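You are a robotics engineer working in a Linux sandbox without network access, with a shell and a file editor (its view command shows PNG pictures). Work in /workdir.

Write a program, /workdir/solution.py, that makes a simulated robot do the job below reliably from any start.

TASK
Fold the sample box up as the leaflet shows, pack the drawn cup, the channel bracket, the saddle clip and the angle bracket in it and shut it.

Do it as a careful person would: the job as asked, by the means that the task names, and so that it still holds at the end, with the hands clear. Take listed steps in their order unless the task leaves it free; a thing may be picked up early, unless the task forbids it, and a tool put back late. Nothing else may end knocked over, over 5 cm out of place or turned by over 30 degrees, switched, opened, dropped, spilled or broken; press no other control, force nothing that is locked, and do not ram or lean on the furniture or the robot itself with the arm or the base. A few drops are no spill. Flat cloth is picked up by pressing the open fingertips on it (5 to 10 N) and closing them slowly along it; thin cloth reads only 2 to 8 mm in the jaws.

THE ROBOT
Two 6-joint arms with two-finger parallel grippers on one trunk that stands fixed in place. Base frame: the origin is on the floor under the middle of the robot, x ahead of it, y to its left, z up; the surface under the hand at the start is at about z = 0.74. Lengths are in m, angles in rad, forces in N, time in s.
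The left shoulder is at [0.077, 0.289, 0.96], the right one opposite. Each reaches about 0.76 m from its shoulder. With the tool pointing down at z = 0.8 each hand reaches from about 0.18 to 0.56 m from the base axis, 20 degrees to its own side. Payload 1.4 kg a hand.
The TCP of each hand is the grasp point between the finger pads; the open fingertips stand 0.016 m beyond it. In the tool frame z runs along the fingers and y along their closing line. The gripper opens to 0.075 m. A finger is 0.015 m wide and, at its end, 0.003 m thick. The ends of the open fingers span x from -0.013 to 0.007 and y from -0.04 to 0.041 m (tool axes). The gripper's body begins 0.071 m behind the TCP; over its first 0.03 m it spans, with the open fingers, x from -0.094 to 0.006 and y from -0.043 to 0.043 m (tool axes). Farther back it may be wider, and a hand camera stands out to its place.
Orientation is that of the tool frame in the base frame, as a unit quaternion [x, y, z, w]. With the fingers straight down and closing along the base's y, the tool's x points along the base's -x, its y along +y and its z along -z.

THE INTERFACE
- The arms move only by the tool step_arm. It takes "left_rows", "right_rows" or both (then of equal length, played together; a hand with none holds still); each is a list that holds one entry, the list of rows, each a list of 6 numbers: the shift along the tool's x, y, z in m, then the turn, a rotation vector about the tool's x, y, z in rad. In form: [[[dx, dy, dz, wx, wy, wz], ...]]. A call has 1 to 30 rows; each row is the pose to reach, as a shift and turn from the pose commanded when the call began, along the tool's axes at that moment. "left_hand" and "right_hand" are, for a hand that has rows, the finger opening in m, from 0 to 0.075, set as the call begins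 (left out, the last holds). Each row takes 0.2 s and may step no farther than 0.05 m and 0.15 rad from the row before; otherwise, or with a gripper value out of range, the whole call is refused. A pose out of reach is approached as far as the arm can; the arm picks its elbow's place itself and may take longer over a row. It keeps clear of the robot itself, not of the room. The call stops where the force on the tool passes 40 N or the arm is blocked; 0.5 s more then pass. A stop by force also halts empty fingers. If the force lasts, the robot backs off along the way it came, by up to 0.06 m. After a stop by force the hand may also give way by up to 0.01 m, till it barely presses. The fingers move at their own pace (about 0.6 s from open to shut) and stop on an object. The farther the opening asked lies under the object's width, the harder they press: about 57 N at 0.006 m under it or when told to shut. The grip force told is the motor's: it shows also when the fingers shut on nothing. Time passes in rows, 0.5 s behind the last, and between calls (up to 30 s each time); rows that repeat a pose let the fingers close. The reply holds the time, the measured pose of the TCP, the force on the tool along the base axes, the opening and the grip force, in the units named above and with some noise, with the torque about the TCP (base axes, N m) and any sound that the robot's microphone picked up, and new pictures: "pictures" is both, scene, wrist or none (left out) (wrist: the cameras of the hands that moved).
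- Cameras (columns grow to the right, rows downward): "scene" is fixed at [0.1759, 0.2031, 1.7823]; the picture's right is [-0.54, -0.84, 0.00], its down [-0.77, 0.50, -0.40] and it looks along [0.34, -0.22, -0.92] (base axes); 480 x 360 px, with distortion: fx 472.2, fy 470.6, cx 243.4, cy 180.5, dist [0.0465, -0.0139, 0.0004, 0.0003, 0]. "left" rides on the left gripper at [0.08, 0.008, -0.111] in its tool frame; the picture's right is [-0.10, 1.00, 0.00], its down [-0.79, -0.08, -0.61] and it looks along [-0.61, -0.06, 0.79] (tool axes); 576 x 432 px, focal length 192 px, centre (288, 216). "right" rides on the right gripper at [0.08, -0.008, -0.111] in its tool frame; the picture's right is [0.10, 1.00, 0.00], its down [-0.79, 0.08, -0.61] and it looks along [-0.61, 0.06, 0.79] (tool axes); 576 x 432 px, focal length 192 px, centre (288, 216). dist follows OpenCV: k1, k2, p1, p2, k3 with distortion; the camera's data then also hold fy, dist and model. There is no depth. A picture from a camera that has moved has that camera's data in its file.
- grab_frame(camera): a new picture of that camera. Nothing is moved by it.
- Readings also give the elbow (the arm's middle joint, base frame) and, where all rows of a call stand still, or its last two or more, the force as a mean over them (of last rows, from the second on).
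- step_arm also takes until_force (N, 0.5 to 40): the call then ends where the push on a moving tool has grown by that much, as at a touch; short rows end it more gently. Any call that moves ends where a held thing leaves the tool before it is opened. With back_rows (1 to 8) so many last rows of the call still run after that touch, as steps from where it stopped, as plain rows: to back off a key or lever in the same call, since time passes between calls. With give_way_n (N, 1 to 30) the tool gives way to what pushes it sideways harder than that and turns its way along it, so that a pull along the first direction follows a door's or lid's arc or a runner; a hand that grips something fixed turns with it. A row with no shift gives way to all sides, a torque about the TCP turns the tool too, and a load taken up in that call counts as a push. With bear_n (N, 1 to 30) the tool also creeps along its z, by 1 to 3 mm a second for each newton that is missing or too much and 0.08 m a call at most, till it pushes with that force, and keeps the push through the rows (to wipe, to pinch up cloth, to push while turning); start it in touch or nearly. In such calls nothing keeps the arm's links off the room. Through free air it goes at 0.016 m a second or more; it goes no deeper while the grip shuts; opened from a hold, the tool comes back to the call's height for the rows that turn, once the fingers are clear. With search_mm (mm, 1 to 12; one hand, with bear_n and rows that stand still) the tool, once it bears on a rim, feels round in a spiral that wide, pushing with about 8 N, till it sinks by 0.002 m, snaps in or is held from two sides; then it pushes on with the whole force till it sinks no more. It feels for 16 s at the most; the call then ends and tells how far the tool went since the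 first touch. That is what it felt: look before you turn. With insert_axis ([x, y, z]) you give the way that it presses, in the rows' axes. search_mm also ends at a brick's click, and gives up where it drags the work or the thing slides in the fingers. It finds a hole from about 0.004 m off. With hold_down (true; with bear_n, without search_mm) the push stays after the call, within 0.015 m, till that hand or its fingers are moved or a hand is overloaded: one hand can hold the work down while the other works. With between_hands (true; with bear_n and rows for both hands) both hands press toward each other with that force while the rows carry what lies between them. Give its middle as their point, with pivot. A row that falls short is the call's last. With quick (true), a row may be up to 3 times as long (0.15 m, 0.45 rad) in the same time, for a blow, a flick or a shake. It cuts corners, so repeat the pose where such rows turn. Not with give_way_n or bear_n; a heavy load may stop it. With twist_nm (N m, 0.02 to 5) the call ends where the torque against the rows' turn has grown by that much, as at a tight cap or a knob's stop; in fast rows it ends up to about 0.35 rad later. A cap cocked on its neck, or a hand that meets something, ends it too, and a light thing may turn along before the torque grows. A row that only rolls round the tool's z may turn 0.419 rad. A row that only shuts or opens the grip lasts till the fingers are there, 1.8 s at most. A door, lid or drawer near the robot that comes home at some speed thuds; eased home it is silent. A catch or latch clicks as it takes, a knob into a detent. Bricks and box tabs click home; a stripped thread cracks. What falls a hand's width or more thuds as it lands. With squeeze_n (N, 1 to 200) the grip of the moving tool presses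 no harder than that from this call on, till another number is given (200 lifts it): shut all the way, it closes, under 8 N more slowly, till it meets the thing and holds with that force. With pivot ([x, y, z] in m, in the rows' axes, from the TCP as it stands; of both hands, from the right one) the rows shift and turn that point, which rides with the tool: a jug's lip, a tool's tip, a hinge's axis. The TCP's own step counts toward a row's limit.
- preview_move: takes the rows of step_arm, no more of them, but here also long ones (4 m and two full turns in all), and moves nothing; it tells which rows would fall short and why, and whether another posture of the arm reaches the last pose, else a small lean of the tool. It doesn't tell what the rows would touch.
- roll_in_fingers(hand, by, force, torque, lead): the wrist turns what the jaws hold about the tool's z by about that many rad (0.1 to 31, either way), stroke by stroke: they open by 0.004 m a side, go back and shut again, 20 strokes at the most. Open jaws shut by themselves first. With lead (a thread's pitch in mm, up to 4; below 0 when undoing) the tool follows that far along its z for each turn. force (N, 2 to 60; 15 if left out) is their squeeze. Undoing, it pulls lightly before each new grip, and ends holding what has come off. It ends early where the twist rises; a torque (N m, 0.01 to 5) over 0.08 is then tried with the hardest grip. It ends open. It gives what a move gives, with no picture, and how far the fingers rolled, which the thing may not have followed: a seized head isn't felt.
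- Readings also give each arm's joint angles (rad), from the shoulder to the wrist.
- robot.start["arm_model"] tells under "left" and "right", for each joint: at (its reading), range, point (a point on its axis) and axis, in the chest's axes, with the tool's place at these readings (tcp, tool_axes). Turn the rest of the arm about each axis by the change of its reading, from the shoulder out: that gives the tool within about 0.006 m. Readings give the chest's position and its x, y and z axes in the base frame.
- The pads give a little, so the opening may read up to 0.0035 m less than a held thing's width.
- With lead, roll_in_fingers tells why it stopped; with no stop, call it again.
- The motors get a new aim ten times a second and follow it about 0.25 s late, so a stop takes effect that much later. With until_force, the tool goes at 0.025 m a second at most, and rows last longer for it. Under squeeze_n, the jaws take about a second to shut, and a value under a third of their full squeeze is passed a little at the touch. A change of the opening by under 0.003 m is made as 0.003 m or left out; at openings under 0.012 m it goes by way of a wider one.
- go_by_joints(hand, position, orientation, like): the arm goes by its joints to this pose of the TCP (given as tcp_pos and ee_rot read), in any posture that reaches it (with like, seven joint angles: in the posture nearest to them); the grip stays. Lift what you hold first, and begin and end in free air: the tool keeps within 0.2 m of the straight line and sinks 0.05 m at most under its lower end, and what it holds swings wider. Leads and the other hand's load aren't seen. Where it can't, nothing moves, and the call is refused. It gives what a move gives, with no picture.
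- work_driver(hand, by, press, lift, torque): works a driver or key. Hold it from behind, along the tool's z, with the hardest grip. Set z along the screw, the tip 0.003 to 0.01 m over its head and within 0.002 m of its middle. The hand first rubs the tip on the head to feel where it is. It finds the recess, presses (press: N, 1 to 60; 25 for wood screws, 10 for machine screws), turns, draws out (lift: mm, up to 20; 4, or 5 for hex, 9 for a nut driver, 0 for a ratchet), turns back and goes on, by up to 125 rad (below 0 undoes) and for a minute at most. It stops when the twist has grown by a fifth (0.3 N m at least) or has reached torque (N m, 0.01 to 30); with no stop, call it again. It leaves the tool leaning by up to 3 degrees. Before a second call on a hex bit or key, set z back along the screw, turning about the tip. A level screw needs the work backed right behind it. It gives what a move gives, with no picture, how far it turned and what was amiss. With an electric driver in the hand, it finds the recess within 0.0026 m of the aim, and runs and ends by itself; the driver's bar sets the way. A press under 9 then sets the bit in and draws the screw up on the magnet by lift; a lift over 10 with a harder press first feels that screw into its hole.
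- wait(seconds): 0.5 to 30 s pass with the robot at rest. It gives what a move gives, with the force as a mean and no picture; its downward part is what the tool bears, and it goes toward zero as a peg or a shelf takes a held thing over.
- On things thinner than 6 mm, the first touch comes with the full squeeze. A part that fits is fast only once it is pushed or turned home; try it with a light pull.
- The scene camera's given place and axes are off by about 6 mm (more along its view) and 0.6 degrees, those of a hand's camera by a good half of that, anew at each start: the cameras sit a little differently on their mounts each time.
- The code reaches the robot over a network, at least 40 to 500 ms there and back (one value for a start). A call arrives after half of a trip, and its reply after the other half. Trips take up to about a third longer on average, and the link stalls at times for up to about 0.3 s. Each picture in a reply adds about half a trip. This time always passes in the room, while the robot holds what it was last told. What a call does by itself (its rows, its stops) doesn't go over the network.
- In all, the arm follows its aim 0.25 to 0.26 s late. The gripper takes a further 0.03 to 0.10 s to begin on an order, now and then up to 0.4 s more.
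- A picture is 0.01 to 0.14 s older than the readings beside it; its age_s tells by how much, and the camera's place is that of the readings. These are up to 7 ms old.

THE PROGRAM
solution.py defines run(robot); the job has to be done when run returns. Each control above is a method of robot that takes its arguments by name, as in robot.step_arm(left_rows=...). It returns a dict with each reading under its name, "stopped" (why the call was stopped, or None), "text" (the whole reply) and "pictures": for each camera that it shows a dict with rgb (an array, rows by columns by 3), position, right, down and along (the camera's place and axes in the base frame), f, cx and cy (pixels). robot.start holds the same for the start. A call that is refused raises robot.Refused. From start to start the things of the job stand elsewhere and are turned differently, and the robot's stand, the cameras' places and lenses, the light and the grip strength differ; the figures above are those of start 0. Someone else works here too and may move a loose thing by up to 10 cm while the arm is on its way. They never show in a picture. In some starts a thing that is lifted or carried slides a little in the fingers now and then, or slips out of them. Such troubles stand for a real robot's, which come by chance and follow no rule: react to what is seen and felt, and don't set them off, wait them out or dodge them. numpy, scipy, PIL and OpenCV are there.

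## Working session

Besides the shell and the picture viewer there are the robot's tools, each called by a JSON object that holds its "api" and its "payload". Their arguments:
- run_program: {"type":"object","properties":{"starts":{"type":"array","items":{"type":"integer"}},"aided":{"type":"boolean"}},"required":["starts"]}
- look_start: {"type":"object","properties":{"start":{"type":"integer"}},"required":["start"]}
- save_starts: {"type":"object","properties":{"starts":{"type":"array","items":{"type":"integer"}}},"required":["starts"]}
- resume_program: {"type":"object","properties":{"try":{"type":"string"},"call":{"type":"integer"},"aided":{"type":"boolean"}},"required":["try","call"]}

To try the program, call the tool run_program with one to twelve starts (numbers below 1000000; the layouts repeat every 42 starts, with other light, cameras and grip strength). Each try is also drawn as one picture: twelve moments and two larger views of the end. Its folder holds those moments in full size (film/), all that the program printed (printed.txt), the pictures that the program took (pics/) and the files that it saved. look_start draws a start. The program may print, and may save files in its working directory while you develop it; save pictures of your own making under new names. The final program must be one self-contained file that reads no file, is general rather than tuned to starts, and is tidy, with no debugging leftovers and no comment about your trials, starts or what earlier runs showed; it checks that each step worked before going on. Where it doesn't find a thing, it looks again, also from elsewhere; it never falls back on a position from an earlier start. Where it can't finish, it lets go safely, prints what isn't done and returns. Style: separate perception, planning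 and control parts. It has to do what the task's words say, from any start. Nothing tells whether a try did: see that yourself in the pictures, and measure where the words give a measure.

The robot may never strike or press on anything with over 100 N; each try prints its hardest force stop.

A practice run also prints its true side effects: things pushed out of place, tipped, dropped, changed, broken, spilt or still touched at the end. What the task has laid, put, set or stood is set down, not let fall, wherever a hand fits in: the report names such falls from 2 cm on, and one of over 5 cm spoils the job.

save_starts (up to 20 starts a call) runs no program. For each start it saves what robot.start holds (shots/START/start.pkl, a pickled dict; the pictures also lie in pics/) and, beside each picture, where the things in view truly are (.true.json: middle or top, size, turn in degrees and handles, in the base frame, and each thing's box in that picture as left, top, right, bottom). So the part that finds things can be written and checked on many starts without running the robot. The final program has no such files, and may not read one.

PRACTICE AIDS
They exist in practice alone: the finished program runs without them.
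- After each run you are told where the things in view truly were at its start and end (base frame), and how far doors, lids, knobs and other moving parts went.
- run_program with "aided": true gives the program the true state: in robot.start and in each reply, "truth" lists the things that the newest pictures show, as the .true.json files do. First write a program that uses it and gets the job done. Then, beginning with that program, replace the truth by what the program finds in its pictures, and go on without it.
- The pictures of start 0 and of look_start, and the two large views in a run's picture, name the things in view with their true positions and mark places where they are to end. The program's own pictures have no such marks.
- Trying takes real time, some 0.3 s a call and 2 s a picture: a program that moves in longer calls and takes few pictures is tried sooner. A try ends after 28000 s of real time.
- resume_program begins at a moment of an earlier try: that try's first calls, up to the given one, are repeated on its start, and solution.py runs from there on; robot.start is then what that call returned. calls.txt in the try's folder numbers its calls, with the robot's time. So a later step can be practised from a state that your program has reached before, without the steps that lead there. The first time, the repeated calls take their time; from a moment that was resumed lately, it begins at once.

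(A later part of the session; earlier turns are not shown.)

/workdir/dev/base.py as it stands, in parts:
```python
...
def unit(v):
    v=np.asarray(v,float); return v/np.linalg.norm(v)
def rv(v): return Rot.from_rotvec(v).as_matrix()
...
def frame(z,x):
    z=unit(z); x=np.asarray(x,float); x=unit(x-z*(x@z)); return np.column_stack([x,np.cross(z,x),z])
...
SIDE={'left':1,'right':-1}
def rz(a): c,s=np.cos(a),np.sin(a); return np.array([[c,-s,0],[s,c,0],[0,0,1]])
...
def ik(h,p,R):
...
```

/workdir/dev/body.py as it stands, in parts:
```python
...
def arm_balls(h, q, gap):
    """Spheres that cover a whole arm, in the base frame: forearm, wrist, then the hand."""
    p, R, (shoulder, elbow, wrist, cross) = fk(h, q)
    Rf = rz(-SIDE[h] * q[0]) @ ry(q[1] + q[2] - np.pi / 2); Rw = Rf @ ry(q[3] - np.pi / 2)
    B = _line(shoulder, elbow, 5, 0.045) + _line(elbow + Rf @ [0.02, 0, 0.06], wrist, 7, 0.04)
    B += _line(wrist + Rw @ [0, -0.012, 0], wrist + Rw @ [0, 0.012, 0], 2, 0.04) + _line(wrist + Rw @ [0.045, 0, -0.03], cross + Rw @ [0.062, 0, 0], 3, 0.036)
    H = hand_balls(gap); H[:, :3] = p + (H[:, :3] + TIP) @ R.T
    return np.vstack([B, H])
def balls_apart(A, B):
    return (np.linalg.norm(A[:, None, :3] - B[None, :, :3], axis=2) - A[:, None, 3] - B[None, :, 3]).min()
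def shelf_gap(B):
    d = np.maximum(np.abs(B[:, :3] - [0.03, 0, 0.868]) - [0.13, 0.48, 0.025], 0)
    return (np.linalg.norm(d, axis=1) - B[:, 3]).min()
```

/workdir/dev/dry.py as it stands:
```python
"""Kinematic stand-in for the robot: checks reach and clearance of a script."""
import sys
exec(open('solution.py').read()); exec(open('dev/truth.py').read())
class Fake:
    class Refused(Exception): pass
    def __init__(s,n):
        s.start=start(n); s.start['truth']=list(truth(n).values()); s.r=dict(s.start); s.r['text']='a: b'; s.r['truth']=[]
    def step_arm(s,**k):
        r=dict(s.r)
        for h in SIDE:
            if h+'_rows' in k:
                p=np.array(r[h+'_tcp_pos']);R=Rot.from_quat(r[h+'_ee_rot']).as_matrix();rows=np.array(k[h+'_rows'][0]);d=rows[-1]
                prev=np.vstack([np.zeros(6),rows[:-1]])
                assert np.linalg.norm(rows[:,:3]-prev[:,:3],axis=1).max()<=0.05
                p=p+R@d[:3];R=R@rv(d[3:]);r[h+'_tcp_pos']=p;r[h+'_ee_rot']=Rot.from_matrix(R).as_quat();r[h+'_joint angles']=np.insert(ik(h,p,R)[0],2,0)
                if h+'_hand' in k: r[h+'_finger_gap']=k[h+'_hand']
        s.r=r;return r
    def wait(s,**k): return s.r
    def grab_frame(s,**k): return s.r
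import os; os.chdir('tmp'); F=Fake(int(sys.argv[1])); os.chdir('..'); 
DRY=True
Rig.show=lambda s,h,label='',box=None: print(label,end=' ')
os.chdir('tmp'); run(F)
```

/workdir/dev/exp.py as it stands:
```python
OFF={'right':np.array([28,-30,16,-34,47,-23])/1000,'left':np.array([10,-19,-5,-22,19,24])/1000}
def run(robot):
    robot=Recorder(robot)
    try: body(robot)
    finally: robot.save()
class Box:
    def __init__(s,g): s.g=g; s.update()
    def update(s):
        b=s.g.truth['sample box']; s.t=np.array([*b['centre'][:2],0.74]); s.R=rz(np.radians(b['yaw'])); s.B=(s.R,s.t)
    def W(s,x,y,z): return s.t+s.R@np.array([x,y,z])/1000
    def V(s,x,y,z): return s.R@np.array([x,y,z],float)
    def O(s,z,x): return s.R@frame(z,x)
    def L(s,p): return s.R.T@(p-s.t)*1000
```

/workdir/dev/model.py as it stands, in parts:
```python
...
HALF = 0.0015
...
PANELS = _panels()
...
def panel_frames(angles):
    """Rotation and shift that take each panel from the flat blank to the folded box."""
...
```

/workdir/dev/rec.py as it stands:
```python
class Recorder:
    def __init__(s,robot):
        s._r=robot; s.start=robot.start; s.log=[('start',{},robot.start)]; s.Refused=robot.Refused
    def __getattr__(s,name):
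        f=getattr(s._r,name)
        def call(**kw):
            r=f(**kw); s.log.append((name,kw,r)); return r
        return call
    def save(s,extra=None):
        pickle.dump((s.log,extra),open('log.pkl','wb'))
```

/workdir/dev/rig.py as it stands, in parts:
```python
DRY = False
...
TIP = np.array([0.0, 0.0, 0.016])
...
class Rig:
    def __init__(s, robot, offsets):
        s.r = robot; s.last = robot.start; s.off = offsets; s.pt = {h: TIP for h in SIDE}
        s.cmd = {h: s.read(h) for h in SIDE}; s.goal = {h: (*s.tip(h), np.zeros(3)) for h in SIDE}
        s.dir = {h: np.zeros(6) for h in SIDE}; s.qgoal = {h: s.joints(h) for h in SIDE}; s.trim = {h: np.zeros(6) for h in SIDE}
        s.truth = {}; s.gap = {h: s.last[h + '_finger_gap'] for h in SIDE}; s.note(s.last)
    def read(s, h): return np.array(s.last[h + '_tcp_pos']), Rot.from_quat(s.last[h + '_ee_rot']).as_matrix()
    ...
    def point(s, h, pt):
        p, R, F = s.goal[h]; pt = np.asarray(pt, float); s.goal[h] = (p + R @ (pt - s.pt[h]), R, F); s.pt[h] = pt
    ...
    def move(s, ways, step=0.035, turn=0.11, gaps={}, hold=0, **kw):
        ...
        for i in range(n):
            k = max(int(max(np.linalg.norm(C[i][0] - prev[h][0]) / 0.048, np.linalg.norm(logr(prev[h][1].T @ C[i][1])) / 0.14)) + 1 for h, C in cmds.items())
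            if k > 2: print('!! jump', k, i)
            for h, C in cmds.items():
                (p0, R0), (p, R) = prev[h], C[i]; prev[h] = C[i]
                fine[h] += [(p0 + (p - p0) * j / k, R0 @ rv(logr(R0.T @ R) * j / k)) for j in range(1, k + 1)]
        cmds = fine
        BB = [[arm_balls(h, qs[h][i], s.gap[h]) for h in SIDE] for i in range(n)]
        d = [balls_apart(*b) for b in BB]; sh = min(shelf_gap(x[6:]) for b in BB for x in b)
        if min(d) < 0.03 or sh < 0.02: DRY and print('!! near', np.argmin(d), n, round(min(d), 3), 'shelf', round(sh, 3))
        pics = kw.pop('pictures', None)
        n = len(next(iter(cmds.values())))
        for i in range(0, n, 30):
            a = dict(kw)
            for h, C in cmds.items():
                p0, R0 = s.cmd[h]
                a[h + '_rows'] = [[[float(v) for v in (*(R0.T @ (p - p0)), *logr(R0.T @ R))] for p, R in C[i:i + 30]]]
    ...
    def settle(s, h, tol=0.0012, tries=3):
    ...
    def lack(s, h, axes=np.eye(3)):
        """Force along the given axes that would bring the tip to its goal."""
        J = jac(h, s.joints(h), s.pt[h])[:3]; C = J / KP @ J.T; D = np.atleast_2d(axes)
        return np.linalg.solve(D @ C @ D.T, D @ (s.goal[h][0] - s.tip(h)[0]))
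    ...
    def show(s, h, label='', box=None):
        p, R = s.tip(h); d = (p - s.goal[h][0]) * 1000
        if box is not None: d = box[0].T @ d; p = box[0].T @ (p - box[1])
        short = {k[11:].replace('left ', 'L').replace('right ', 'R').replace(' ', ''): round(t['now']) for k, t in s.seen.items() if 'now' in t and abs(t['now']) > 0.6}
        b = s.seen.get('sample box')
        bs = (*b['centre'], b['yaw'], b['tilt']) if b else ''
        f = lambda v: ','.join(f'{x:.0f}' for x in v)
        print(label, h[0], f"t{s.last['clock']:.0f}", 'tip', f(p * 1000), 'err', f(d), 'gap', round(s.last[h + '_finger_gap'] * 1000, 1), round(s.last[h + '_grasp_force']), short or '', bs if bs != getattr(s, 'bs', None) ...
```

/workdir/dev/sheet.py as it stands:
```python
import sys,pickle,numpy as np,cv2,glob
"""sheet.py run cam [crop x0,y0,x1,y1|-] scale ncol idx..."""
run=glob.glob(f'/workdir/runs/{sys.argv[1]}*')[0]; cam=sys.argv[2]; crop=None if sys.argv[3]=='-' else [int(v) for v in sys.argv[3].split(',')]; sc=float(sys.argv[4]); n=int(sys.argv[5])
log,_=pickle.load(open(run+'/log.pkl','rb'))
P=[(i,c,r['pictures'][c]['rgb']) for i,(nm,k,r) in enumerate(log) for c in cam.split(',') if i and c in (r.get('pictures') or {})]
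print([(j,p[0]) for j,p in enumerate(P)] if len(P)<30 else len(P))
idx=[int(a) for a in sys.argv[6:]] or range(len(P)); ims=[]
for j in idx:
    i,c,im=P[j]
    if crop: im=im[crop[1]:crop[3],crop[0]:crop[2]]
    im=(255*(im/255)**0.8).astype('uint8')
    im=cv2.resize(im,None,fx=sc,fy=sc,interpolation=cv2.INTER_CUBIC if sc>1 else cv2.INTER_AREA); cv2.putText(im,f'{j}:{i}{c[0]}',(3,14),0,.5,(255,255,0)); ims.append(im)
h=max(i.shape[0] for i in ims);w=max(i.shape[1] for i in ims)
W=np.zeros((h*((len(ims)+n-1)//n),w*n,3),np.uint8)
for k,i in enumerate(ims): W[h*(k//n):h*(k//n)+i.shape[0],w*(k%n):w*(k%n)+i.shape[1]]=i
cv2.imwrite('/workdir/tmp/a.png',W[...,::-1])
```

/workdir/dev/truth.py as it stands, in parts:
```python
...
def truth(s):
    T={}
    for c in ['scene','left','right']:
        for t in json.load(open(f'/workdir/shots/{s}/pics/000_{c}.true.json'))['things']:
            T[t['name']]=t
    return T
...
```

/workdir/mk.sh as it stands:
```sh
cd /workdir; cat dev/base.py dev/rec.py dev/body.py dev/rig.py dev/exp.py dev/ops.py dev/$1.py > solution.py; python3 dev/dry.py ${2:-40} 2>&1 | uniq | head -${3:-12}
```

```bash
cd /workdir; python3 - <<'E'
s=open('dev/rig.py').read()
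s=s.replace("        d = [balls_apart(*b) for b in BB]","        if DRY: s.trace += [({h: BB[i][j] for j, h in enumerate(SIDE) if h in ways}, s.label) for i in range(n)]\n        d = [balls_apart(*b) for b in BB]")
s=s.replace("s.truth = {};","s.truth = {}; s.trace = []; s.label = '';")
open('dev/rig.py','w').write(s)
E
cat > dev/ops.py <<'E'
UP=np.array([0,0,1.]); rad=np.radians
class Crease:
    def __init__(s,b,org,e,a,L,lean=0,name=''):
        s.b=b; s.org=np.array([*org,1.5]); s.e0=np.array([*e,0.]); s.a0=np.array([*a,0.]); s.L=L; s.lean=rad(lean); s.name=name
    @property
    def e(s): return s.b.V(*s.e0)
    @property
    def a(s): return s.b.V(*s.a0)
    def dir(s,th): return s.e*np.cos(rad(th))+UP*np.sin(rad(th))
    def at(s,r,th=0,z=0): return s.b.W(*s.org)+(s.dir(th)*r+UP*z)/1000
    def R(s,tilt): return frame(-s.dir(90+tilt)*np.cos(s.lean)-s.a*np.sin(s.lean),s.a)
    def finger(s,gap,outer): return np.array([0.004*min(1,s.lean/0.15),np.sign(s.R(0)[:,1]@s.e)*(1 if outer else -1)*gap/2,0.016])
def hinge(g,n,d=0): return d if DRY else g.truth['sample box '+n]['now']
def dwell(g,t):
    if t: g.last=g.r.wait(seconds=t)
def stroke(g,h,c,a1,inner=-16,press=24,squeeze=16,wait=0):
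    gap=min(0.075,(c.L-inner+7)/1000); N=-UP*press; a0=-2
    g.point(h,c.finger(gap,False))
    g.move({h:[(c.at(inner,0,25),c.R(a0))]},gaps={h:gap})
    g.move({h:[(c.at(inner,0,5),c.R(a0))]},step=0.008);g.settle(h)
    P=c.at(inner,0,1.5)
    g.move({h:[(P,c.R(a0)),(P,c.R(a0),N)]},step=0.008,hold=1)
    g.move({h:[(P,c.R(a0),N)]},gaps={h:0.02},squeeze_n=squeeze,hold=4)
    g.pt[h]=c.finger(gap-0.007 if DRY else g.last[h+'_finger_gap'],False); g.gap[h]=gap-0.007
    g.move({h:[(P,c.R(a1),N)]},turn=0.05,hold=int(wait*5),pictures='wrist' if V else None);V and g.show(h,f'a{a1}',c.b.B)
    g.move({h:[(P,c.R(a1)),(c.at(inner,0,8),c.R(a1))]},gaps={h:gap},hold=1,pictures='wrist');g.show(h,f'open',c.b.B); c.b.update()
def hold(g,h,P,R,N=22):
    g.point(h,[0.,0,0.016])
    g.move({h:[(P+UP*0.08,R)]},gaps={h:0.0},squeeze_n=200)
    g.move({h:[(P+UP*0.012,R)]})
    g.move({h:[(P,R),(P,R,-UP*N)]},step=0.008,hold=1)
def unhold(g,h,up=0.08):
    P,R,_=g.goal[h]; g.move({h:[(P,R),(P+UP*up,R)]})
V=False
def push_over(g,h,c,th0,top=143,tilt=0,wait=6):
    gap=0.07; R=c.R(tilt); g.point(h,c.finger(gap,True))
    g.move({h:[(c.at(c.L+6,0,15+c.L*np.sin(rad(th0))),R)]},gaps={h:gap},squeeze_n=200)
    z0=2.5; hh=min(14,c.L*np.sin(rad(th0))-z0-1.5)
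    def tip(th): return (c.at(c.L,th,-hh) if th<90 else c.at(c.L-max(hh,10),th))+c.dir(th-90)*0.0015
    g.move({h:[(tip(th0)+c.e*0.006,R)]},step=0.01);g.settle(h)
    t=0;n=0
    ths=[th0,*range(int(th0)+10,top-8,12),top,top,top]
    for i,th in enumerate(ths):
        if th<60: n=np.interp(th,[30,60],[8,4])
        if th>=60: hh=max(hh,10)
        if i: t=t+(2.5 if i<2 else 0.5 if i<4 else 0.)
        g.move({h:[(tip(th),R,c.dir(th+90)*t-c.dir(th)*n)]},step=0.006,pictures='wrist' if V and i%2 else None)
        if V and i%2: g.show(h,f'th{th:.0f} t{t:.1f} n{n:.1f}',c.b.B)
        if th<55: t+=0.8*g.lack(h,c.dir(th+90))[0]*(i>0)
        else: d=0.8*g.lack(h,[c.dir(th+90),-c.dir(th)]); t+=d[0]; n+=d[1]
        t=np.clip(t,0,14); n=np.clip(n,-8,10)
    dwell(g,wait)
    g.move({h:[g.goal[h]]},pictures='wrist');g.show(h,f'top t{t:.1f} n{n:.1f}',c.b.B)
    g.move({h:[(tip(th)+c.dir(th-90)*0.006,R) for th in range(top,65,-12)]},step=0.012)
    g.move({h:[(c.at(20,0,75),R)]},pictures='wrist');g.show(h,'released',c.b.B); c.b.update()
def ear(g,h,b,sx,sy,side,shut=0.010,wait=3,lean=20):
    c=Crease(b,(sx*86.6,sy*78.2),(sx,0),(0,sy),51,lean); R=c.R(0); gap=0.046
    def tip(phi,rho): return c.at(35,side)+(c.a*np.cos(rad(phi))+c.dir(side+90)*np.sin(rad(phi)))*rho/1000
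    g.point(h,c.finger(gap+0.004,False))
    g.move({h:[(tip(-35,36)+UP*0.04,R)]},gaps={h:gap},squeeze_n=200)
    g.move({h:[(tip(-35,36),R)]},step=0.015)
    way=[(tip(p,34),R,(c.dir(side+90)*np.cos(rad(p))-c.a*np.sin(rad(p)))*1.2*np.clip(p/30+0.5,0,1)) for p in range(-20,126,16)]
    g.move({h:way},step=0.01,pictures='wrist' if V else None);V and g.show(h,'round',b.B)
    g.point(h,c.finger(gap,True))
    P=c.at(33,side)-c.a*0.020+c.e*0.0015
    g.move({h:[(P,R)]},step=0.01,pictures='wrist' if V else None);V and g.show(h,'beside',b.B)
    for gp in [0.032,0.02,shut]:
        g.pt[h]=c.finger(gp,True); g.move({h:[(P,R)]},gaps={h:gp},hold=1)
    dwell(g,wait)
    g.move({h:[(P,R)]},pictures='wrist');g.show(h,'shut',b.B)
    g.pt[h]=c.finger(0.03,True); g.move({h:[(P,R),(P+UP*0.045,R)]},gaps={h:0.03},pictures='wrist');g.show(h,'off',b.B); b.update()
def roll_over(g,h,c,b0):
    def pt(al,be,d): return c.at(51,al)+(6.8*c.dir(al+be/2)+d*c.dir(al+be)+1.5*c.dir(al+be-90))/1000
    T0=-45; g.point(h,c.finger(0.002,False))
    e0=pt(0,b0,46.6); hh=(e0[2]-0.74-0.006)/np.cos(rad(30)); low=lambda p:p-c.dir(60)*hh
    g.move({h:[(e0+c.e*0.015+UP*0.04,c.R(T0))]},gaps={h:0.0},squeeze_n=200)
    g.move({h:[(low(e0)+c.e*0.025,c.R(T0))]},step=0.015);g.settle(h)
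    g.move({h:[(low(e0),c.R(T0))]},step=0.008,pictures='wrist');g.show(h,'under',c.b.B)
    F=np.zeros(3); prev=b0; ax=np.cross(c.e,UP)
    for al,be,d,tilt,gap in [(10,b0+5,None,-45,0),(25,b0+10,None,-45,0),(40,35,34,-45,0),(55,40,31,-40,0),(70,45,29,-35,0),(85,50,28,-30,15),(90,65,28,-22,30),(90,80,28,-15,45),(90,95,28,-8,45),(90,110,28,0,42),(90,125,28,0,34),(90,140,28,0,27),(90,155,28,0,20),(90,170,28,0,13)]:
        P=low(pt(al,be,46.6)) if d is None else pt(al,be,d)
        F=rv(ax*rad(al+be-prev))@F; prev=al+be
        g.pt[h]=c.finger(gap/1000+0.002,False)
        g.move({h:[(P,c.R(tilt),F)]},gaps={h:gap/1000},step=0.008,pictures='wrist');g.show(h,f'{al} {be:.0f} F{F@c.e:.1f},{F[2]:.1f}',c.b.B)
        D=np.array([c.e,UP]); F=F+0.7*g.lack(h,D)@D; F*=min(1,10/max(np.linalg.norm(F),1e-6))
    g.point(h,TIP); P=c.at(-3.4,0,24)
    g.move({h:[(P,c.R(0))]},gaps={h:0.0},squeeze_n=30,hold=6,pictures='wrist');g.show(h,'pinch',c.b.B)
    g.move({h:[(P,c.R(0),-UP*8)]},hold=3,pictures='wrist');g.show(h,'down',c.b.B)
    g.move({h:[(P,c.R(0))]},gaps={h:0.03},hold=1)
    g.move({h:[(P+UP*0.07,c.R(0))]},pictures='wrist');g.show(h,'off',c.b.B)
def drag(g,b,t1,y1):
    RO={'left':frame([0.1,-0.3,-1],[-1,0,0]),'right':frame([0.1,0.3,-1],[-1,0,0])}
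    at={'left':np.array([0,0.2,0.003]),'right':np.array([0,-0.05,0.003])}
    g.move({h:[(b.t+b.R@at[h]+[0,0,.04],RO[h])] for h in SIDE},gaps={h:0.0 for h in SIDE})
    g.move({h:[(b.t+b.R@at[h],RO[h]),(b.t+b.R@at[h],RO[h],[0,0,-4])] for h in SIDE},step=0.01,hold=1)
    P0={h:b.t+b.R@at[h] for h in SIDE}; d={h:t1+rz(y1)@at[h]-P0[h] for h in SIDE}
    g.move({h:[(P0[h],RO[h],unit(d[h])*2-UP*4),(P0[h]+d[h]*1.3,RO[h],unit(d[h])*2-UP*4),(P0[h]+d[h]*1.3,RO[h]),(P0[h]+d[h]*1.3+UP*0.08,RO[h])] for h in SIDE},step=0.02,pictures='wrist');g.show('left','dragged')
    if DRY: g.truth['sample box']['centre']=t1; g.truth['sample box']['yaw']=y1
    b.update()
E
cat > dev/e7.py <<'E'
def body(robot):
    global V,G
    g=G=Rig(robot,OFF); b=Box(g); W,O=b.W,b.O; h='right'
    drag(g,b,np.array([0.385,-0.05,0.74]),0)
    if HOLD: hold(g,'left',W(*HOLD[0],3),O(*HOLD[1:]))
    for sx,n in ((1,'right side'),(-1,'left side')):
        g.label='side%d'%sx
        c=Crease(b,(sx*86.6,-55),(sx,0),(0,-1),51,lean=10)
        g.point(h,TIP); g.move({h:[(c.at(20,0,75),c.R(0))]})
        stroke(g,h,c,15,wait=2);stroke(g,h,c,24,wait=2)
        push_over(g,h,c,max(10,hinge(g,n,15)))
    V=True
    for sx,n in ((-1,'left side'),(1,'right side')):
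        g.label='ear%d'%sx
        ear(g,h,b,sx,-1,hinge(g,n,85))
    g.label='front'
    c=Crease(b,(-12,-139.4),(0,-1),(-1,0),46.6)
    g.point(h,TIP); g.move({h:[(c.at(10,0,75),c.R(0))]})
    stroke(g,h,c,15,inner=-20,wait=2);stroke(g,h,c,24,inner=-20,wait=2)
    g.move({h:[(c.at(-20,0,50),c.R(0))]})
    roll_over(g,h,Crease(b,(0,-81.6),(0,-1),(-1,0),51),max(12,hinge(g,'inner wall',8)+hinge(g,'wall top',8)))
    if HOLD: unhold(g,'left')
    g.move({h:[g.goal[h]]},pictures='both')
HOLD=None
E
sh mk.sh e7 40 5 | cut -c1-200
cat > dev/clear.py <<'E'
def panel_gap(B,angles,Rb,tb,skip=()):
    """Least distance from spheres to the panels."""
    F=panel_frames({k:np.radians(v) for k,v in angles.items()}); best=(9,None)
    X=(B[:,:3]-tb-[0,0,0.0015])@Rb
    for n,(_,_,_,poly) in PANELS.items():
        if n in skip: continue
        R,t=F[n]; x=(X-t)@R; a=poly; d=np.roll(poly,-1,0)-poly
        w=x[:,None,:2]-a; u=np.clip((w*d).sum(2)/(d*d).sum(1),0,1); e=np.linalg.norm(w-u[...,None]*d,axis=2).min(1)
        inside=((d[:,0]*w[...,1]-d[:,1]*w[...,0])>=0).all(1)
        dist=(np.hypot(np.where(inside,0,e),np.maximum(abs(x[:,2])-HALF,0))-B[:,3]).min()
        if dist<best[0]: best=(dist,n)
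    return best
E
cat > tmp/hs.py <<'E'
import sys;sys.argv=['',40]
import io,contextlib
with contextlib.redirect_stdout(io.StringIO()): exec(open('dev/dry.py').read())
os.chdir('..');exec(open('dev/model.py').read());exec(open('dev/clear.py').read())
from scipy.optimize import differential_evolution
from scipy.spatial import cKDTree
T=np.vstack([t['right'] for t,l in G.trace if l and 'right' in t][::2]);print(T.shape)
key=np.c_[(T[:,:3]/0.004).round(),(T[:,3]/0.002).round()];T=T[np.unique(key,axis=0,return_index=True)[1]];print(T.shape)
trees=[(r,cKDTree(T[T[:,3]==r,:3])) for r in np.unique(T[:,3])]
tb=np.array([0.385,-0.05,0.74])
A=[{'sideL':a,'sideR':a,'bearL':e,'bearR':e} for a,e in [(60,0),(90,0),(105,0),(120,0),(135,0),(145,-15)]]
def ev(x):
    R=frame([x[2],x[3],-1],[-np.cos(x[4]),np.sin(x[4]),0]); p=tb+[x[0],x[1],0.003]
    q,reach,m=ik('left',p-R@TIP,R); B=arm_balls('left',q,0.0)
    arm=min((t.query(B[:,:3])[0]-r-B[:,3]).min() for r,t in trees)
    pan=min(panel_gap(B[17:],a,np.eye(3),tb,skip=('base','back','lid','front','rim','inner','flap','wingL','wingR','fearL','fearR'))[0] for a in A)
    far=np.linalg.norm(B[:,:3]-p,axis=1)>0.03
    return arm-0.025,pan,(B[far,2]-B[far,3]).min()-0.743,reach,m/10,shelf_gap(B[6:])-0.02
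r=differential_evolution(lambda x:-min(ev(x)),[(-0.02,0.02),(0.01,0.05),(-0.3,1),(-2.5,0),(-1.5,1.5)],seed=1,maxiter=25,popsize=8,polish=False)
print(r.x,np.array(ev(r.x)))
E
time python3 tmp/hs.py
```

```text
dragged open open top t1.0 n1.3 released open open top t0.0 n-0.6 released round beside shut off round beside shut off a15 open a24 open under 10 21 F0.0,0.0 25 26 F0.5,-0.6 40 35 F0.7,-0.8 55 40 F0.7
(20448, 4)
(10531, 4)
[-0.0138  0.0499  0.2693 -0.8207  0.1328] [0.0152 0.0163 0.0153 0.2095 0.0944 0.0545]
real	0m7.241s
user	0m7.281s
sys	0m0.104s
```

```bash
cd /workdir; sed -i 's/^HOLD=None/HOLD=((-13,42),[0.27,-0.85,-1],[-1,0.13,0])/' dev/e7.py; sed -i 's/def hold(g,h,P,R,N=22)/def hold(g,h,P,R,N=25)/' dev/ops.py; sh mk.sh e7 40 5 | cut -c1-200
```

```text
dragged open open top t1.0 n1.3 released open open top t0.0 n-0.6 released round beside shut off round beside shut off a15 open a24 open under 10 21 F0.0,0.0 25 26 F0.5,-0.6 40 35 F0.7,-0.8 55 40 F0.7
```

{"api": "run_program", "payload": {"starts": [40], "aided": true}}

```text
start 40: the program ran to its end; ended at 264 s after 141 calls; force stops 0; side effects: none; picture: runs/024_start40/film.png
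truly, at the start (base frame, m): sample box middle [0.407, -0.031, 0.741], turned -6.0 degrees; drawn cup middle [0.383, -0.358, 0.749], turned 87.0 degrees; sample box inside top [0.407, -0.029, 0.743], turned -6.0 degrees; channel bracket middle [0.32, -0.323, 0.749], turned 113.0 degrees; saddle clip middle [0.374, 0.359, 0.749], turned -81.0 degrees; angle bracket middle [0.492, 0.403, 0.749], turned 139.0 degrees; sample box left front ear middle [0.284, -0.126, 0.741], turned to -0.0 degrees (shut 90.0, open 0.0); sample box front wall middle [0.395, -0.137, 0.741], turned to -0.0 degrees (shut 90.0, open 0.0); sample box left side middle [0.295, -0.019, 0.741], turned to 0.0 degrees (shut 90.0, open 0.0); sample box wall top middle [0.392, -0.166, 0.741], turned to -0.0 degrees (shut 90.0, open 0.0); sample box inner wall middle [0.389, -0.194, 0.741], turned to -0.0 degrees (shut 90.0, open 0.0); sample box left back ear middle [0.307, 0.087, 0.741], turned to 0.0 degrees (shut 90.0, open 0.0); sample box left lid wing middle [0.328, 0.191, 0.741], turned to 0.0 degrees (shut 90.0, open 0.0); sample box right front ear middle [0.507, -0.149, 0.741], turned to -0.0 degrees (shut 90.0, open 0.0); sample box back wall middle [0.418, 0.076, 0.741], turned to -0.0 degrees (shut 90.0, open 0.0); sample box right side middle [0.518, -0.042, 0.741], turned to 0.0 degrees (shut 90.0, open 0.0)
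truly, at the end (base frame, m): sample box middle [0.388, -0.048, 0.741], turned -4.0 degrees; drawn cup middle [0.383, -0.358, 0.749], turned 87.0 degrees; sample box inside top [0.388, -0.047, 0.743], turned -4.0 degrees; channel bracket middle [0.32, -0.323, 0.749], turned 113.0 degrees; saddle clip middle [0.374, 0.359, 0.749], turned -81.0 degrees; angle bracket middle [0.492, 0.403, 0.749], turned 139.0 degrees; sample box back wall middle [0.396, 0.059, 0.742], turned to 0.2 degrees (shut 90.0, open 0.0); sample box left back ear middle [0.305, 0.065, 0.767], turned to -1.0 degrees (shut 90.0, open 0.0); sample box left side middle [0.298, -0.042, 0.767], turned to 80.5 degrees (shut 90.0, open 0.0); sample box front wall middle [0.381, -0.155, 0.742], turned to 0.0 degrees (shut 90.0, open 0.0); sample box right front ear middle [0.471, -0.162, 0.767], turned to 1.2 degrees (shut 90.0, open 0.0); sample box wall top middle [0.379, -0.184, 0.742], turned to 2.4 degrees (shut 90.0, open 0.0); sample box left front ear middle [0.29, -0.149, 0.767], turned to -1.2 degrees (shut 90.0, open 0.0); sample box right back ear middle [0.487, 0.052, 0.766], turned to -1.0 degrees (shut 90.0, open 0.0); sample box right side middle [0.479, -0.054, 0.767], turned to 79.6 degrees (shut 90.0, open 0.0); sample box inner wall middle [0.377, -0.212, 0.744], turned to 2.4 degrees (shut 90.0, open 0.0)
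truly, parts that move: sample box left front ear turns from 90 (shut) to 0 (open) degrees: -0 at the start, -4.2 to 8 on the way, -1.2 at the end; sample box front wall turns from 90 (shut) to 0 (open) degrees: -0 at the start, -2.4 to 1 on the way, 0 at the end; sample box left side turns from 90 (shut) to 0 (open) degrees: 0 at the start, 0 to 136.6 on the way, 80.5 at the end; sample box wall top turns from 90 (shut) to 0 (open) degrees: -0 at the start, -0 to 13.1 on the way, 2.4 at the end; sample box inner wall turns from 90 (shut) to 0 (open) degrees: -0 at the start, -0.6 to 17.9 on the way, 2.4 at the end; sample box left back ear turns from 90 (shut) to 0 (open) degrees: 0 at the start, -4.1 to 0.1 on the way, -1 at the end; sample box left lid wing turns from 90 (shut) to 0 (open) degrees: 0 at the start, 0 to 0.1 on the way, 0.1 at the end; sample box right front ear turns from 90 (shut) to 0 (open) degrees: -0 at the start, -1.2 to 1.4 on the way, 1.2 at the end
 -1,-111,82 err -1,1,1 gap 0.0 44 {'Lbackear': -1, 'Lside': 81, 'walltop': 2, 'innerwall': 2, 'Rfrontear': 1, 'Lfrontear': -1, 'Rbackear': -1, 'Rside': 80} 
70 45 F-0.1,-0.0 r t242 tip 1,-87,83 err 1,1,0 gap 0.0 44 {'Lbackear': -1, 'Lside': 81, 'walltop': 2, 'Rfrontear': 1, 'innerwall': 2, 'Lfrontear': -1, 'Rbackear': -1, 'Rside': 80} 
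85 50 F0.2,0.1 r t244 tip -1,-65,79 err -1,-0,-1 gap 15.1 0 {'Lbackear': -1, 'Lside': 81, 'walltop': 2, 'Rfrontear': 1, 'Lfrontear': -1, 'innerwall': 2, 'Rbackear': -1, 'Rside': 80} 
90 65 F0.1,0.5 r t245 tip 1,-52,72 err 1,1,1 gap 29.9 0 {'Lbackear': -1, 'Lside': 81, 'walltop': 2, 'Rfrontear': 1, 'Lfrontear': -1, 'innerwall': 2, 'Rbackear': -1, 'Rside': 80} 
90 80 F0.2,0.5 r t246 tip -1,-50,65 err -1,0,1 gap 45.0 0 {'Lbackear': -1, 'Lside': 81, 'walltop': 2, 'Rfrontear': 1, 'Lfrontear': -1, 'innerwall': 2, 'Rbackear': -1, 'Rside': 80} 
90 95 F0.0,0.3 r t247 tip 1,-49,57 err 1,-0,1 gap 45.0 0 {'Lbackear': -1, 'Lside': 81, 'walltop': 2, 'Rfrontear': 1, 'Lfrontear': -1, 'innerwall': 2, 'Rbackear': -1, 'Rside': 80} 
90 110 F-0.1,-0.0 r t248 tip -1,-49,49 err -1,-0,1 gap 42.1 0 {'Lbackear': -1, 'Lside': 81, 'walltop': 2, 'Rfrontear': 1, 'Lfrontear': -1, 'innerwall': 2, 'Rside': 80, 'Rbackear': -1} 
90 125 F-0.1,-0.3 r t249 tip -0,-52,40 err -0,-0,-1 gap 33.8 0 {'walltop': 2, 'Lbackear': -1, 'Lside': 81, 'Rfrontear': 1, 'Lfrontear': -1, 'innerwall': 2, 'Rside': 80, 'Rbackear': -1} 
90 140 F-0.0,-0.0 r t250 tip -0,-57,34 err -0,-1,-1 gap 27.0 0 {'walltop': 2, 'Lbackear': -1, 'Lside': 81, 'Rfrontear': 1, 'Lfrontear': -1, 'innerwall': 2, 'Rside': 80, 'Rbackear': -1} 
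90 155 F-0.1,0.2 r t252 tip 0,-62,29 err 0,-0,-0 gap 20.2 0 {'walltop': 2, 'Lbackear': -1, 'Lside': 81, 'Rfrontear': 1, 'Lfrontear': -1, 'innerwall': 2, 'Rside': 80, 'Rbackear': -1} 
90 170 F-0.2,0.2 r t253 tip -1,-68,25 err -1,0,-1 gap 13.0 0 {'walltop': 2, 'Lbackear': -1, 'Lside': 81, 'Rfrontear': 1, 'innerwall': 2, 'Lfrontear': -1, 'Rside': 80, 'Rbackear': -1} 
pinch r t255 tip -0,-79,24 err -0,-1,-1 gap 0.0 0 {'walltop': 2, 'Lbackear': -1, 'Lside': 81, 'innerwall': 2, 'Rfrontear': 1, 'Lfrontear': -1, 'Rside': 80, 'Rbackear': -1} 
down r t257 tip -1,-83,13 err -1,-5,-12 gap 0.0 0 {'walltop': 2, 'innerwall': 2, 'Lbackear': -1, 'Lside': 81, 'Rfrontear': 1, 'Lfrontear': -1, 'Rbackear': -1, 'Rside': 80} 
off r t260 tip 2,-81,98 err 2,-3,2 gap 29.9 0 {'Lbackear': -1, 'Lside': 80, 'Rbackear': -1, 'Rside': 80, 'walltop': 2, 'Rfrontear': 1, 'Lfrontear': -1, 'innerwall': 2}
```

```bash
cd /workdir; head -27 runs/024_start40/printed.txt | sed "s/'Lbackear': -1,\? \?//; s/'Rbackear': -1,\? \?//; s/'//g" | cut -c1-150; python3 dev/sheet.py 024 right 100,0,476,330 0.9 4 9 10 11 12 13 14 17 19
```

```text
dragged l t7 tip 373,146,822 err 1,2,-1 gap 0.0 44  (0.388, -0.046, 0.742, -4.0, 0)
open r t34 tip 68,-63,6 err -2,-8,-4 gap 73.8 0 {Rside: 5} (0.388, -0.046, 0.741, -4.0, 0)
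open r t55 tip 70,-60,6 err -1,-5,-3 gap 73.4 0 {Rside: 13} 
top t3.2 n-1.9 r t79 tip 54,-60,27 err -0,-5,0 gap 69.8 2 {Rfrontear: -1, Rside: 135, } (0.387, -0.047, 0.741, -4.0, 0)
released r t82 tip 107,-56,77 err 1,-1,1 gap 69.5 0 {Rfrontear: -1, Rside: 80, } 
open r t104 tip -71,-52,10 err -0,3,1 gap 73.4 0 {Lside: 6, Rside: 80} 
open r t125 tip -80,-55,11 err -9,0,2 gap 73.4 0 {Lside: 11, Rside: 80} 
top t5.6 n-1.0 r t151 tip -58,-53,28 err -3,2,0 gap 69.8 2 {Lside: 137, Lbackear: -4, Lfrontear: -4, Rside: 80, Rfrontear: -1} (0.388, -0.047, 0.741, 
released r t154 tip -106,-55,77 err 0,-0,0 gap 69.5 0 {Lside: 81, Lfrontear: -1, Rside: 80} 
round r t159 tip -83,-71,34 err -18,-12,-7 gap 45.4 0 {Lfrontear: 8, Lside: 103, Rside: 80} 
beside r t160 tip -122,-69,35 err -29,-11,1 gap 45.4 0 {Lfrontear: 7, backwall: 1, Lside: 116, frontwall: -2, Rside: 80, walltop: 1, innerwall: 1} (0.
shut r t168 tip -99,-64,32 err -5,-6,-2 gap 10.1 0 {Lfrontear: -1, Lside: 98, frontwall: 1, Rside: 80, walltop: 1} (0.388, -0.047, 0.741, -4.0, 0)
off r t169 tip -94,-56,81 err -1,2,2 gap 29.9 0 {Lside: 81, Lfrontear: -1, Rside: 80, frontwall: 1, walltop: 1} 
round r t175 tip 79,-60,43 err 14,-1,2 gap 45.7 0 {Rfrontear: 1, Rside: 100, Lside: 81, } 
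beside r t176 tip 111,-60,40 err 17,-2,6 gap 45.7 0 {Rfrontear: 1, Rside: 120, Lside: 81, } 
shut r t184 tip 99,-59,35 err 5,-1,1 gap 9.0 0 {Rfrontear: 1, Rside: 94, Lside: 81, } 
off r t185 tip 95,-62,76 err 1,-4,-3 gap 30.2 0 {Rfrontear: 1, Lside: 81, Rside: 80, } (0.388, -0.048, 0.741, -4.0, 0)
a15 r t207 tip -7,-120,1 err 5,-0,-2 gap 66.6 13 {innerwall: 12, walltop: 12, Lside: 81, Lfrontear: -1, Rfrontear: 1, Rside: 80} 
open r t210 tip -11,-121,10 err 1,-2,0 gap 73.8 0 {walltop: 1, Lside: 81, Lfrontear: -1, Rfrontear: 1, Rside: 80} 
a24 r t226 tip -14,-128,-2 err -2,-9,-5 gap 50.4 16 {innerwall: 18, walltop: 13, Lfrontear: -1, Lside: 81, Rfrontear: 1, Rside: 80} 
open r t228 tip -12,-124,11 err -0,-5,2 gap 73.4 0 {walltop: 2, innerwall: 2, Lfrontear: -1, Lside: 81, Rfrontear: 1, Rside: 80} 
under r t235 tip 0,-185,6 err 0,-2,-0 gap 0.0 44 {innerwall: 2, walltop: 2, Lside: 81, Rside: 80, Rfrontear: 1, Lfrontear: -1} 
10 17 F0.0,0.0 r t236 tip -3,-178,27 err -3,-0,-1 gap 0.0 45 {innerwall: 2, walltop: 2, Lside: 81, Rside: 80, Lfrontear: -1, Rfrontear: 1} 
25 22 F0.0,0.2 r t238 tip -2,-163,55 err -2,0,-1 gap 0.0 45 {innerwall: 2, walltop: 2, Lside: 81, Rfrontear: 1, Lfrontear: -1, Rside: 80} 
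40 35 F0.0,0.6 r t240 tip -1,-134,74 err -1,1,1 gap 0.0 44 {innerwall: 2, walltop: 2, Lside: 81, Rfrontear: 1, Lfrontear: -1, Rside: 80} 
55 40 F-0.1,0.3 r t241 tip -1,-111,82 err -1,1,1 gap 0.0 44 {Lside: 81, walltop: 2, innerwall: 2, Rfrontear: 1, Lfrontear: -1, Rside: 80} 
70 45 F-0.1,-0.0 r t242 tip 1,-87,83 err 1,1,0 gap 0.0 44 {Lside: 81, walltop: 2, Rfrontear: 1, innerwall: 2, Lfrontear: -1, Rside: 80} 
40
```

View /workdir/tmp/a.png

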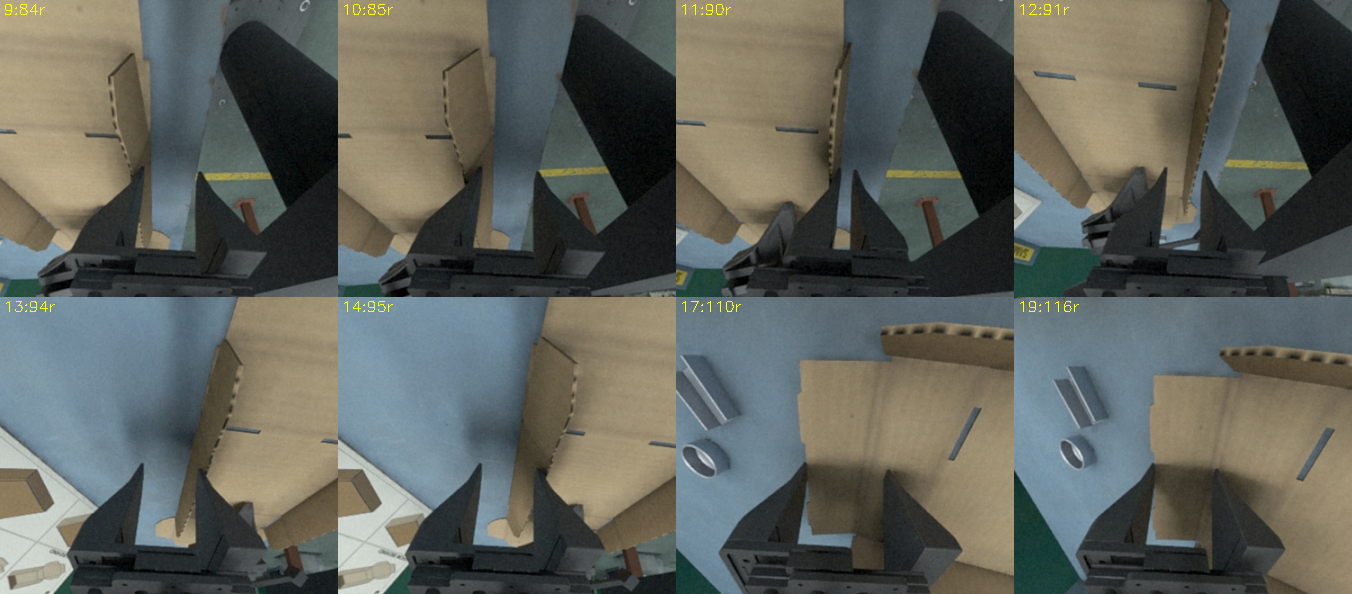

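```bash
cd /workdir; python3 - <<'E'
s=open('dev/ops.py').read()
i=s.index('def ear(');j=s.index('def drag(')
s=s[:i]+'''def ear(g,h,b,sx,sy,side,flip,top=148,wait=5,phi0=0):
    c=Crease(b,(sx*86.6,sy*78.2),(sx,0),(0,sy),51)
    def pose(phi,side=88,z=0):
        d=c.a*np.cos(rad(phi))+c.dir(side+90)*np.sin(rad(phi))
        return c.at(30+z,side)+d*(0.035 if flip>0 else 0.028),frame(-c.dir(side),d*flip)
    g.point(h,TIP)
    g.move({h:[pose(phi0,side,40)]},gaps={h:0.03},squeeze_n=200)
    g.move({h:[pose(phi0,side)]},step=0.015)
    g.move({h:[pose(phi0,side)]},gaps={h:0.0},hold=2,pictures='wrist' if V else None);V and g.show(h,'pinch',b.B)
    g.move({h:[pose(p) for p in np.linspace(phi0,top,21)]},turn=0.14,pictures='wrist' if V else None);V and g.show(h,'round',b.B)
    dwell(g,wait)
    g.move({h:[pose(p) for p in np.linspace(top,95,8)]},turn=0.14)
    g.move({h:[pose(95)]},gaps={h:0.024},hold=1)
    g.move({h:[pose(95,88,45)]},pictures='wrist');g.show(h,'off',b.B); b.update()
def chain(c,al,be,d): return c.at(51,al)+(6.8*c.dir(al+be/2)+d*c.dir(al+be)+1.5*c.dir(al+be-90))/1000
def lift_front(g,h,c,al0,be0,stages,wait=3,tilt=-10):
    gap=0.06; R=c.R(tilt); g.point(h,c.finger(gap,True)); u=c.dir(90+tilt)
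    e0=chain(c,al0,be0,46.6); hh=min(0.014,(e0[2]-0.7415)/u[2])
    def tip(al,be): return chain(c,al,be,46.6)-u*hh if al+be<90+tilt else chain(c,al,be,46.6-hh*1000)
    g.move({h:[(e0+c.e*0.012+UP*0.025,R)]},gaps={h:gap},squeeze_n=200)
    g.move({h:[(tip(al0,be0)+c.e*0.007,R)]},step=0.01);g.settle(h)
    t=0;n=0;way=[(al0,be0)]
    for a,b_ in stages:
        a0,b0=way[-1]; k=int(np.ceil(max(abs(a+b_-a0-b0),1)/16)); way+=[(a0+(a-a0)*i/k,b0+(b_-b0)*i/k) for i in range(1,k+1)]
    for i,(al,be) in enumerate(way+way[-1:]):
        ps=al+be; r=unit(chain(c,al,be,46.6)-c.at(0)) if ps<45 else c.dir(ps); T=np.cross(np.cross(c.e,UP),r)
        if ps<45: n=4.5
        if i==1: t+=1.2
        g.move({h:[(tip(al,be),R,T*t-r*n)]},step=0.006,pictures='wrist' if V else None);V and g.show(h,f'{al:.0f} {be:.0f} t{t:.1f} n{n:.1f}',c.b.B)
        if ps<45: t+=0.8*g.lack(h,T)[0]*(i>0)
        else: d=0.8*g.lack(h,[T,-r]); t+=d[0]; n+=d[1]
        t=np.clip(t,0,9); n=np.clip(n,-6,8)
    dwell(g,wait)
    al,be=way[-1]; back=[(al*k,be*k) for k in np.linspace(1,0.45,6)]
    g.move({h:[(tip(a,b_)+c.dir(a+b_-90)*0.008,R) for a,b_ in back]},step=0.015)
    g.move({h:[(g.goal[h][0]+UP*0.04+c.e*0.02,R)]},pictures='wrist');g.show(h,'released',c.b.B)
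def roll_over(g,h,c,al0,be0):
    g.point(h,c.finger(0.047,False)); d=28
    p=chain(c,al0,be0,d)+c.dir(al0+be0-90)*0.015
    g.move({h:[(p+UP*0.03,c.R(-12)),(p,c.R(-12))]},gaps={h:0.045},squeeze_n=200,step=0.015)
    F=np.zeros(3); prev=al0+be0; ax=np.cross(c.e,UP)
    for al,be,tilt,gap in [(al0,be0,-12,45),((al0+90)/2,be0+10,-12,45),(90,max(be0+20,75),-12,45),(90,95,-8,45),(90,110,0,42),(90,125,0,34),(90,140,0,27),(90,155,0,20),(90,170,0,13)]:
        F=rv(ax*rad(al+be-prev))@F; prev=al+be
        g.pt[h]=c.finger(gap/1000+0.002,False)
        g.move({h:[(chain(c,al,be,d),c.R(tilt),F)]},gaps={h:gap/1000},step=0.008,pictures='wrist');g.show(h,f'{al:.0f} {be:.0f} F{F@c.e:.1f},{F[2]:.1f}',c.b.B)
        D=np.array([c.e,UP]); F=F+0.7*g.lack(h,D)@D; F*=min(1,10/max(np.linalg.norm(F),1e-6))
    g.point(h,TIP); P=c.at(-3.4,0,24)
    g.move({h:[(P,c.R(0))]},gaps={h:0.0},squeeze_n=30,hold=6,pictures='wrist');g.show(h,'pinch',c.b.B)
    g.move({h:[(P,c.R(0),-UP*8)]},hold=3,pictures='wrist');g.show(h,'down',c.b.B)
    g.move({h:[(P,c.R(0))]},gaps={h:0.03},hold=1)
    g.move({h:[(P+UP*0.07,c.R(0))]},pictures='wrist');g.show(h,'off',c.b.B)
'''+s[j:]
s=s.replace("top=143,tilt=0,wait=6","top=150,tilt=0,wait=6")
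open('dev/ops.py','w').write(s)
s=open('dev/e7.py').read()
i=s.index("    for sx,n in ((-1");j=s.index("    if HOLD: unhold")
s=s[:i]+'''    for sx,n in ((-1,'left side'),(1,'right side')):
        g.label='ear%d'%sx
        ear(g,h,b,sx,-1,hinge(g,n,85),sx,phi0=15 if sx<0 else 0)
    g.label='front'
    c=Crease(b,(-12,-139.4),(0,-1),(-1,0),46.6)
    g.point(h,TIP); g.move({h:[(c.at(10,0,75),c.R(0))]})
    V=False;stroke(g,h,c,24,inner=-20,wait=2,squeeze=11);stroke(g,h,c,30,inner=-20,wait=2,squeeze=11);V=True
    g.move({h:[(c.at(-20,0,50),c.R(0))]})
    c=Crease(b,(-5,-81.6),(0,-1),(-1,0),51); now=lambda a,b:(hinge(g,'front wall',a),hinge(g,'inner wall',b/2)+hinge(g,'wall top',b/2))
    lift_front(g,h,c,*now(0,8),[(35,35)])
    lift_front(g,h,c,*now(15,12),[(60,35),(90,45),(90,115)])
    roll_over(g,h,c,*now(55,55))
'''+s[j:]
open('dev/e7.py','w').write(s)
s=open('dev/rig.py').read()
s=s.replace("""short = {k[11:].replace('left ', 'L').replace('right ', 'R').replace(' ', ''): round(t['now']) for k, t in s.seen.items() if 'now' in t and abs(t['now']) > 0.6}""",
"""old = getattr(s, 'told', {}); s.told = old
        short = {''.join(w[0] for w in k[11:].split()): round(t['now']) for k, t in s.seen.items() if 'now' in t and abs(t['now'] - old.get(k, 0)) > 1.4 and not old.update({k: t['now']})}
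        short = ' '.join(f'{k}={v}' for k, v in sorted(short.items()))""")
s=s.replace("bs = (*b['centre'], b['yaw'], b['tilt']) if b else ''","bs = (*b['centre'], b['yaw'], b['tilt']) if b else getattr(s, 'bs', None)")
open('dev/rig.py','w').write(s)
E
sh mk.sh e7 40 15 | cut -c1-200
```

```text
dragged open open top t1.2 n1.2 released open open top t0.0 n-0.4 released pinch round off pinch round off open open 0 8 t0.0 n4.5 9 15 t1.2 n4.5 18 22 t0.0 n4.5 26 28 t0.0 n4.5 35 35 t0.0 n2.9 35 35 
```

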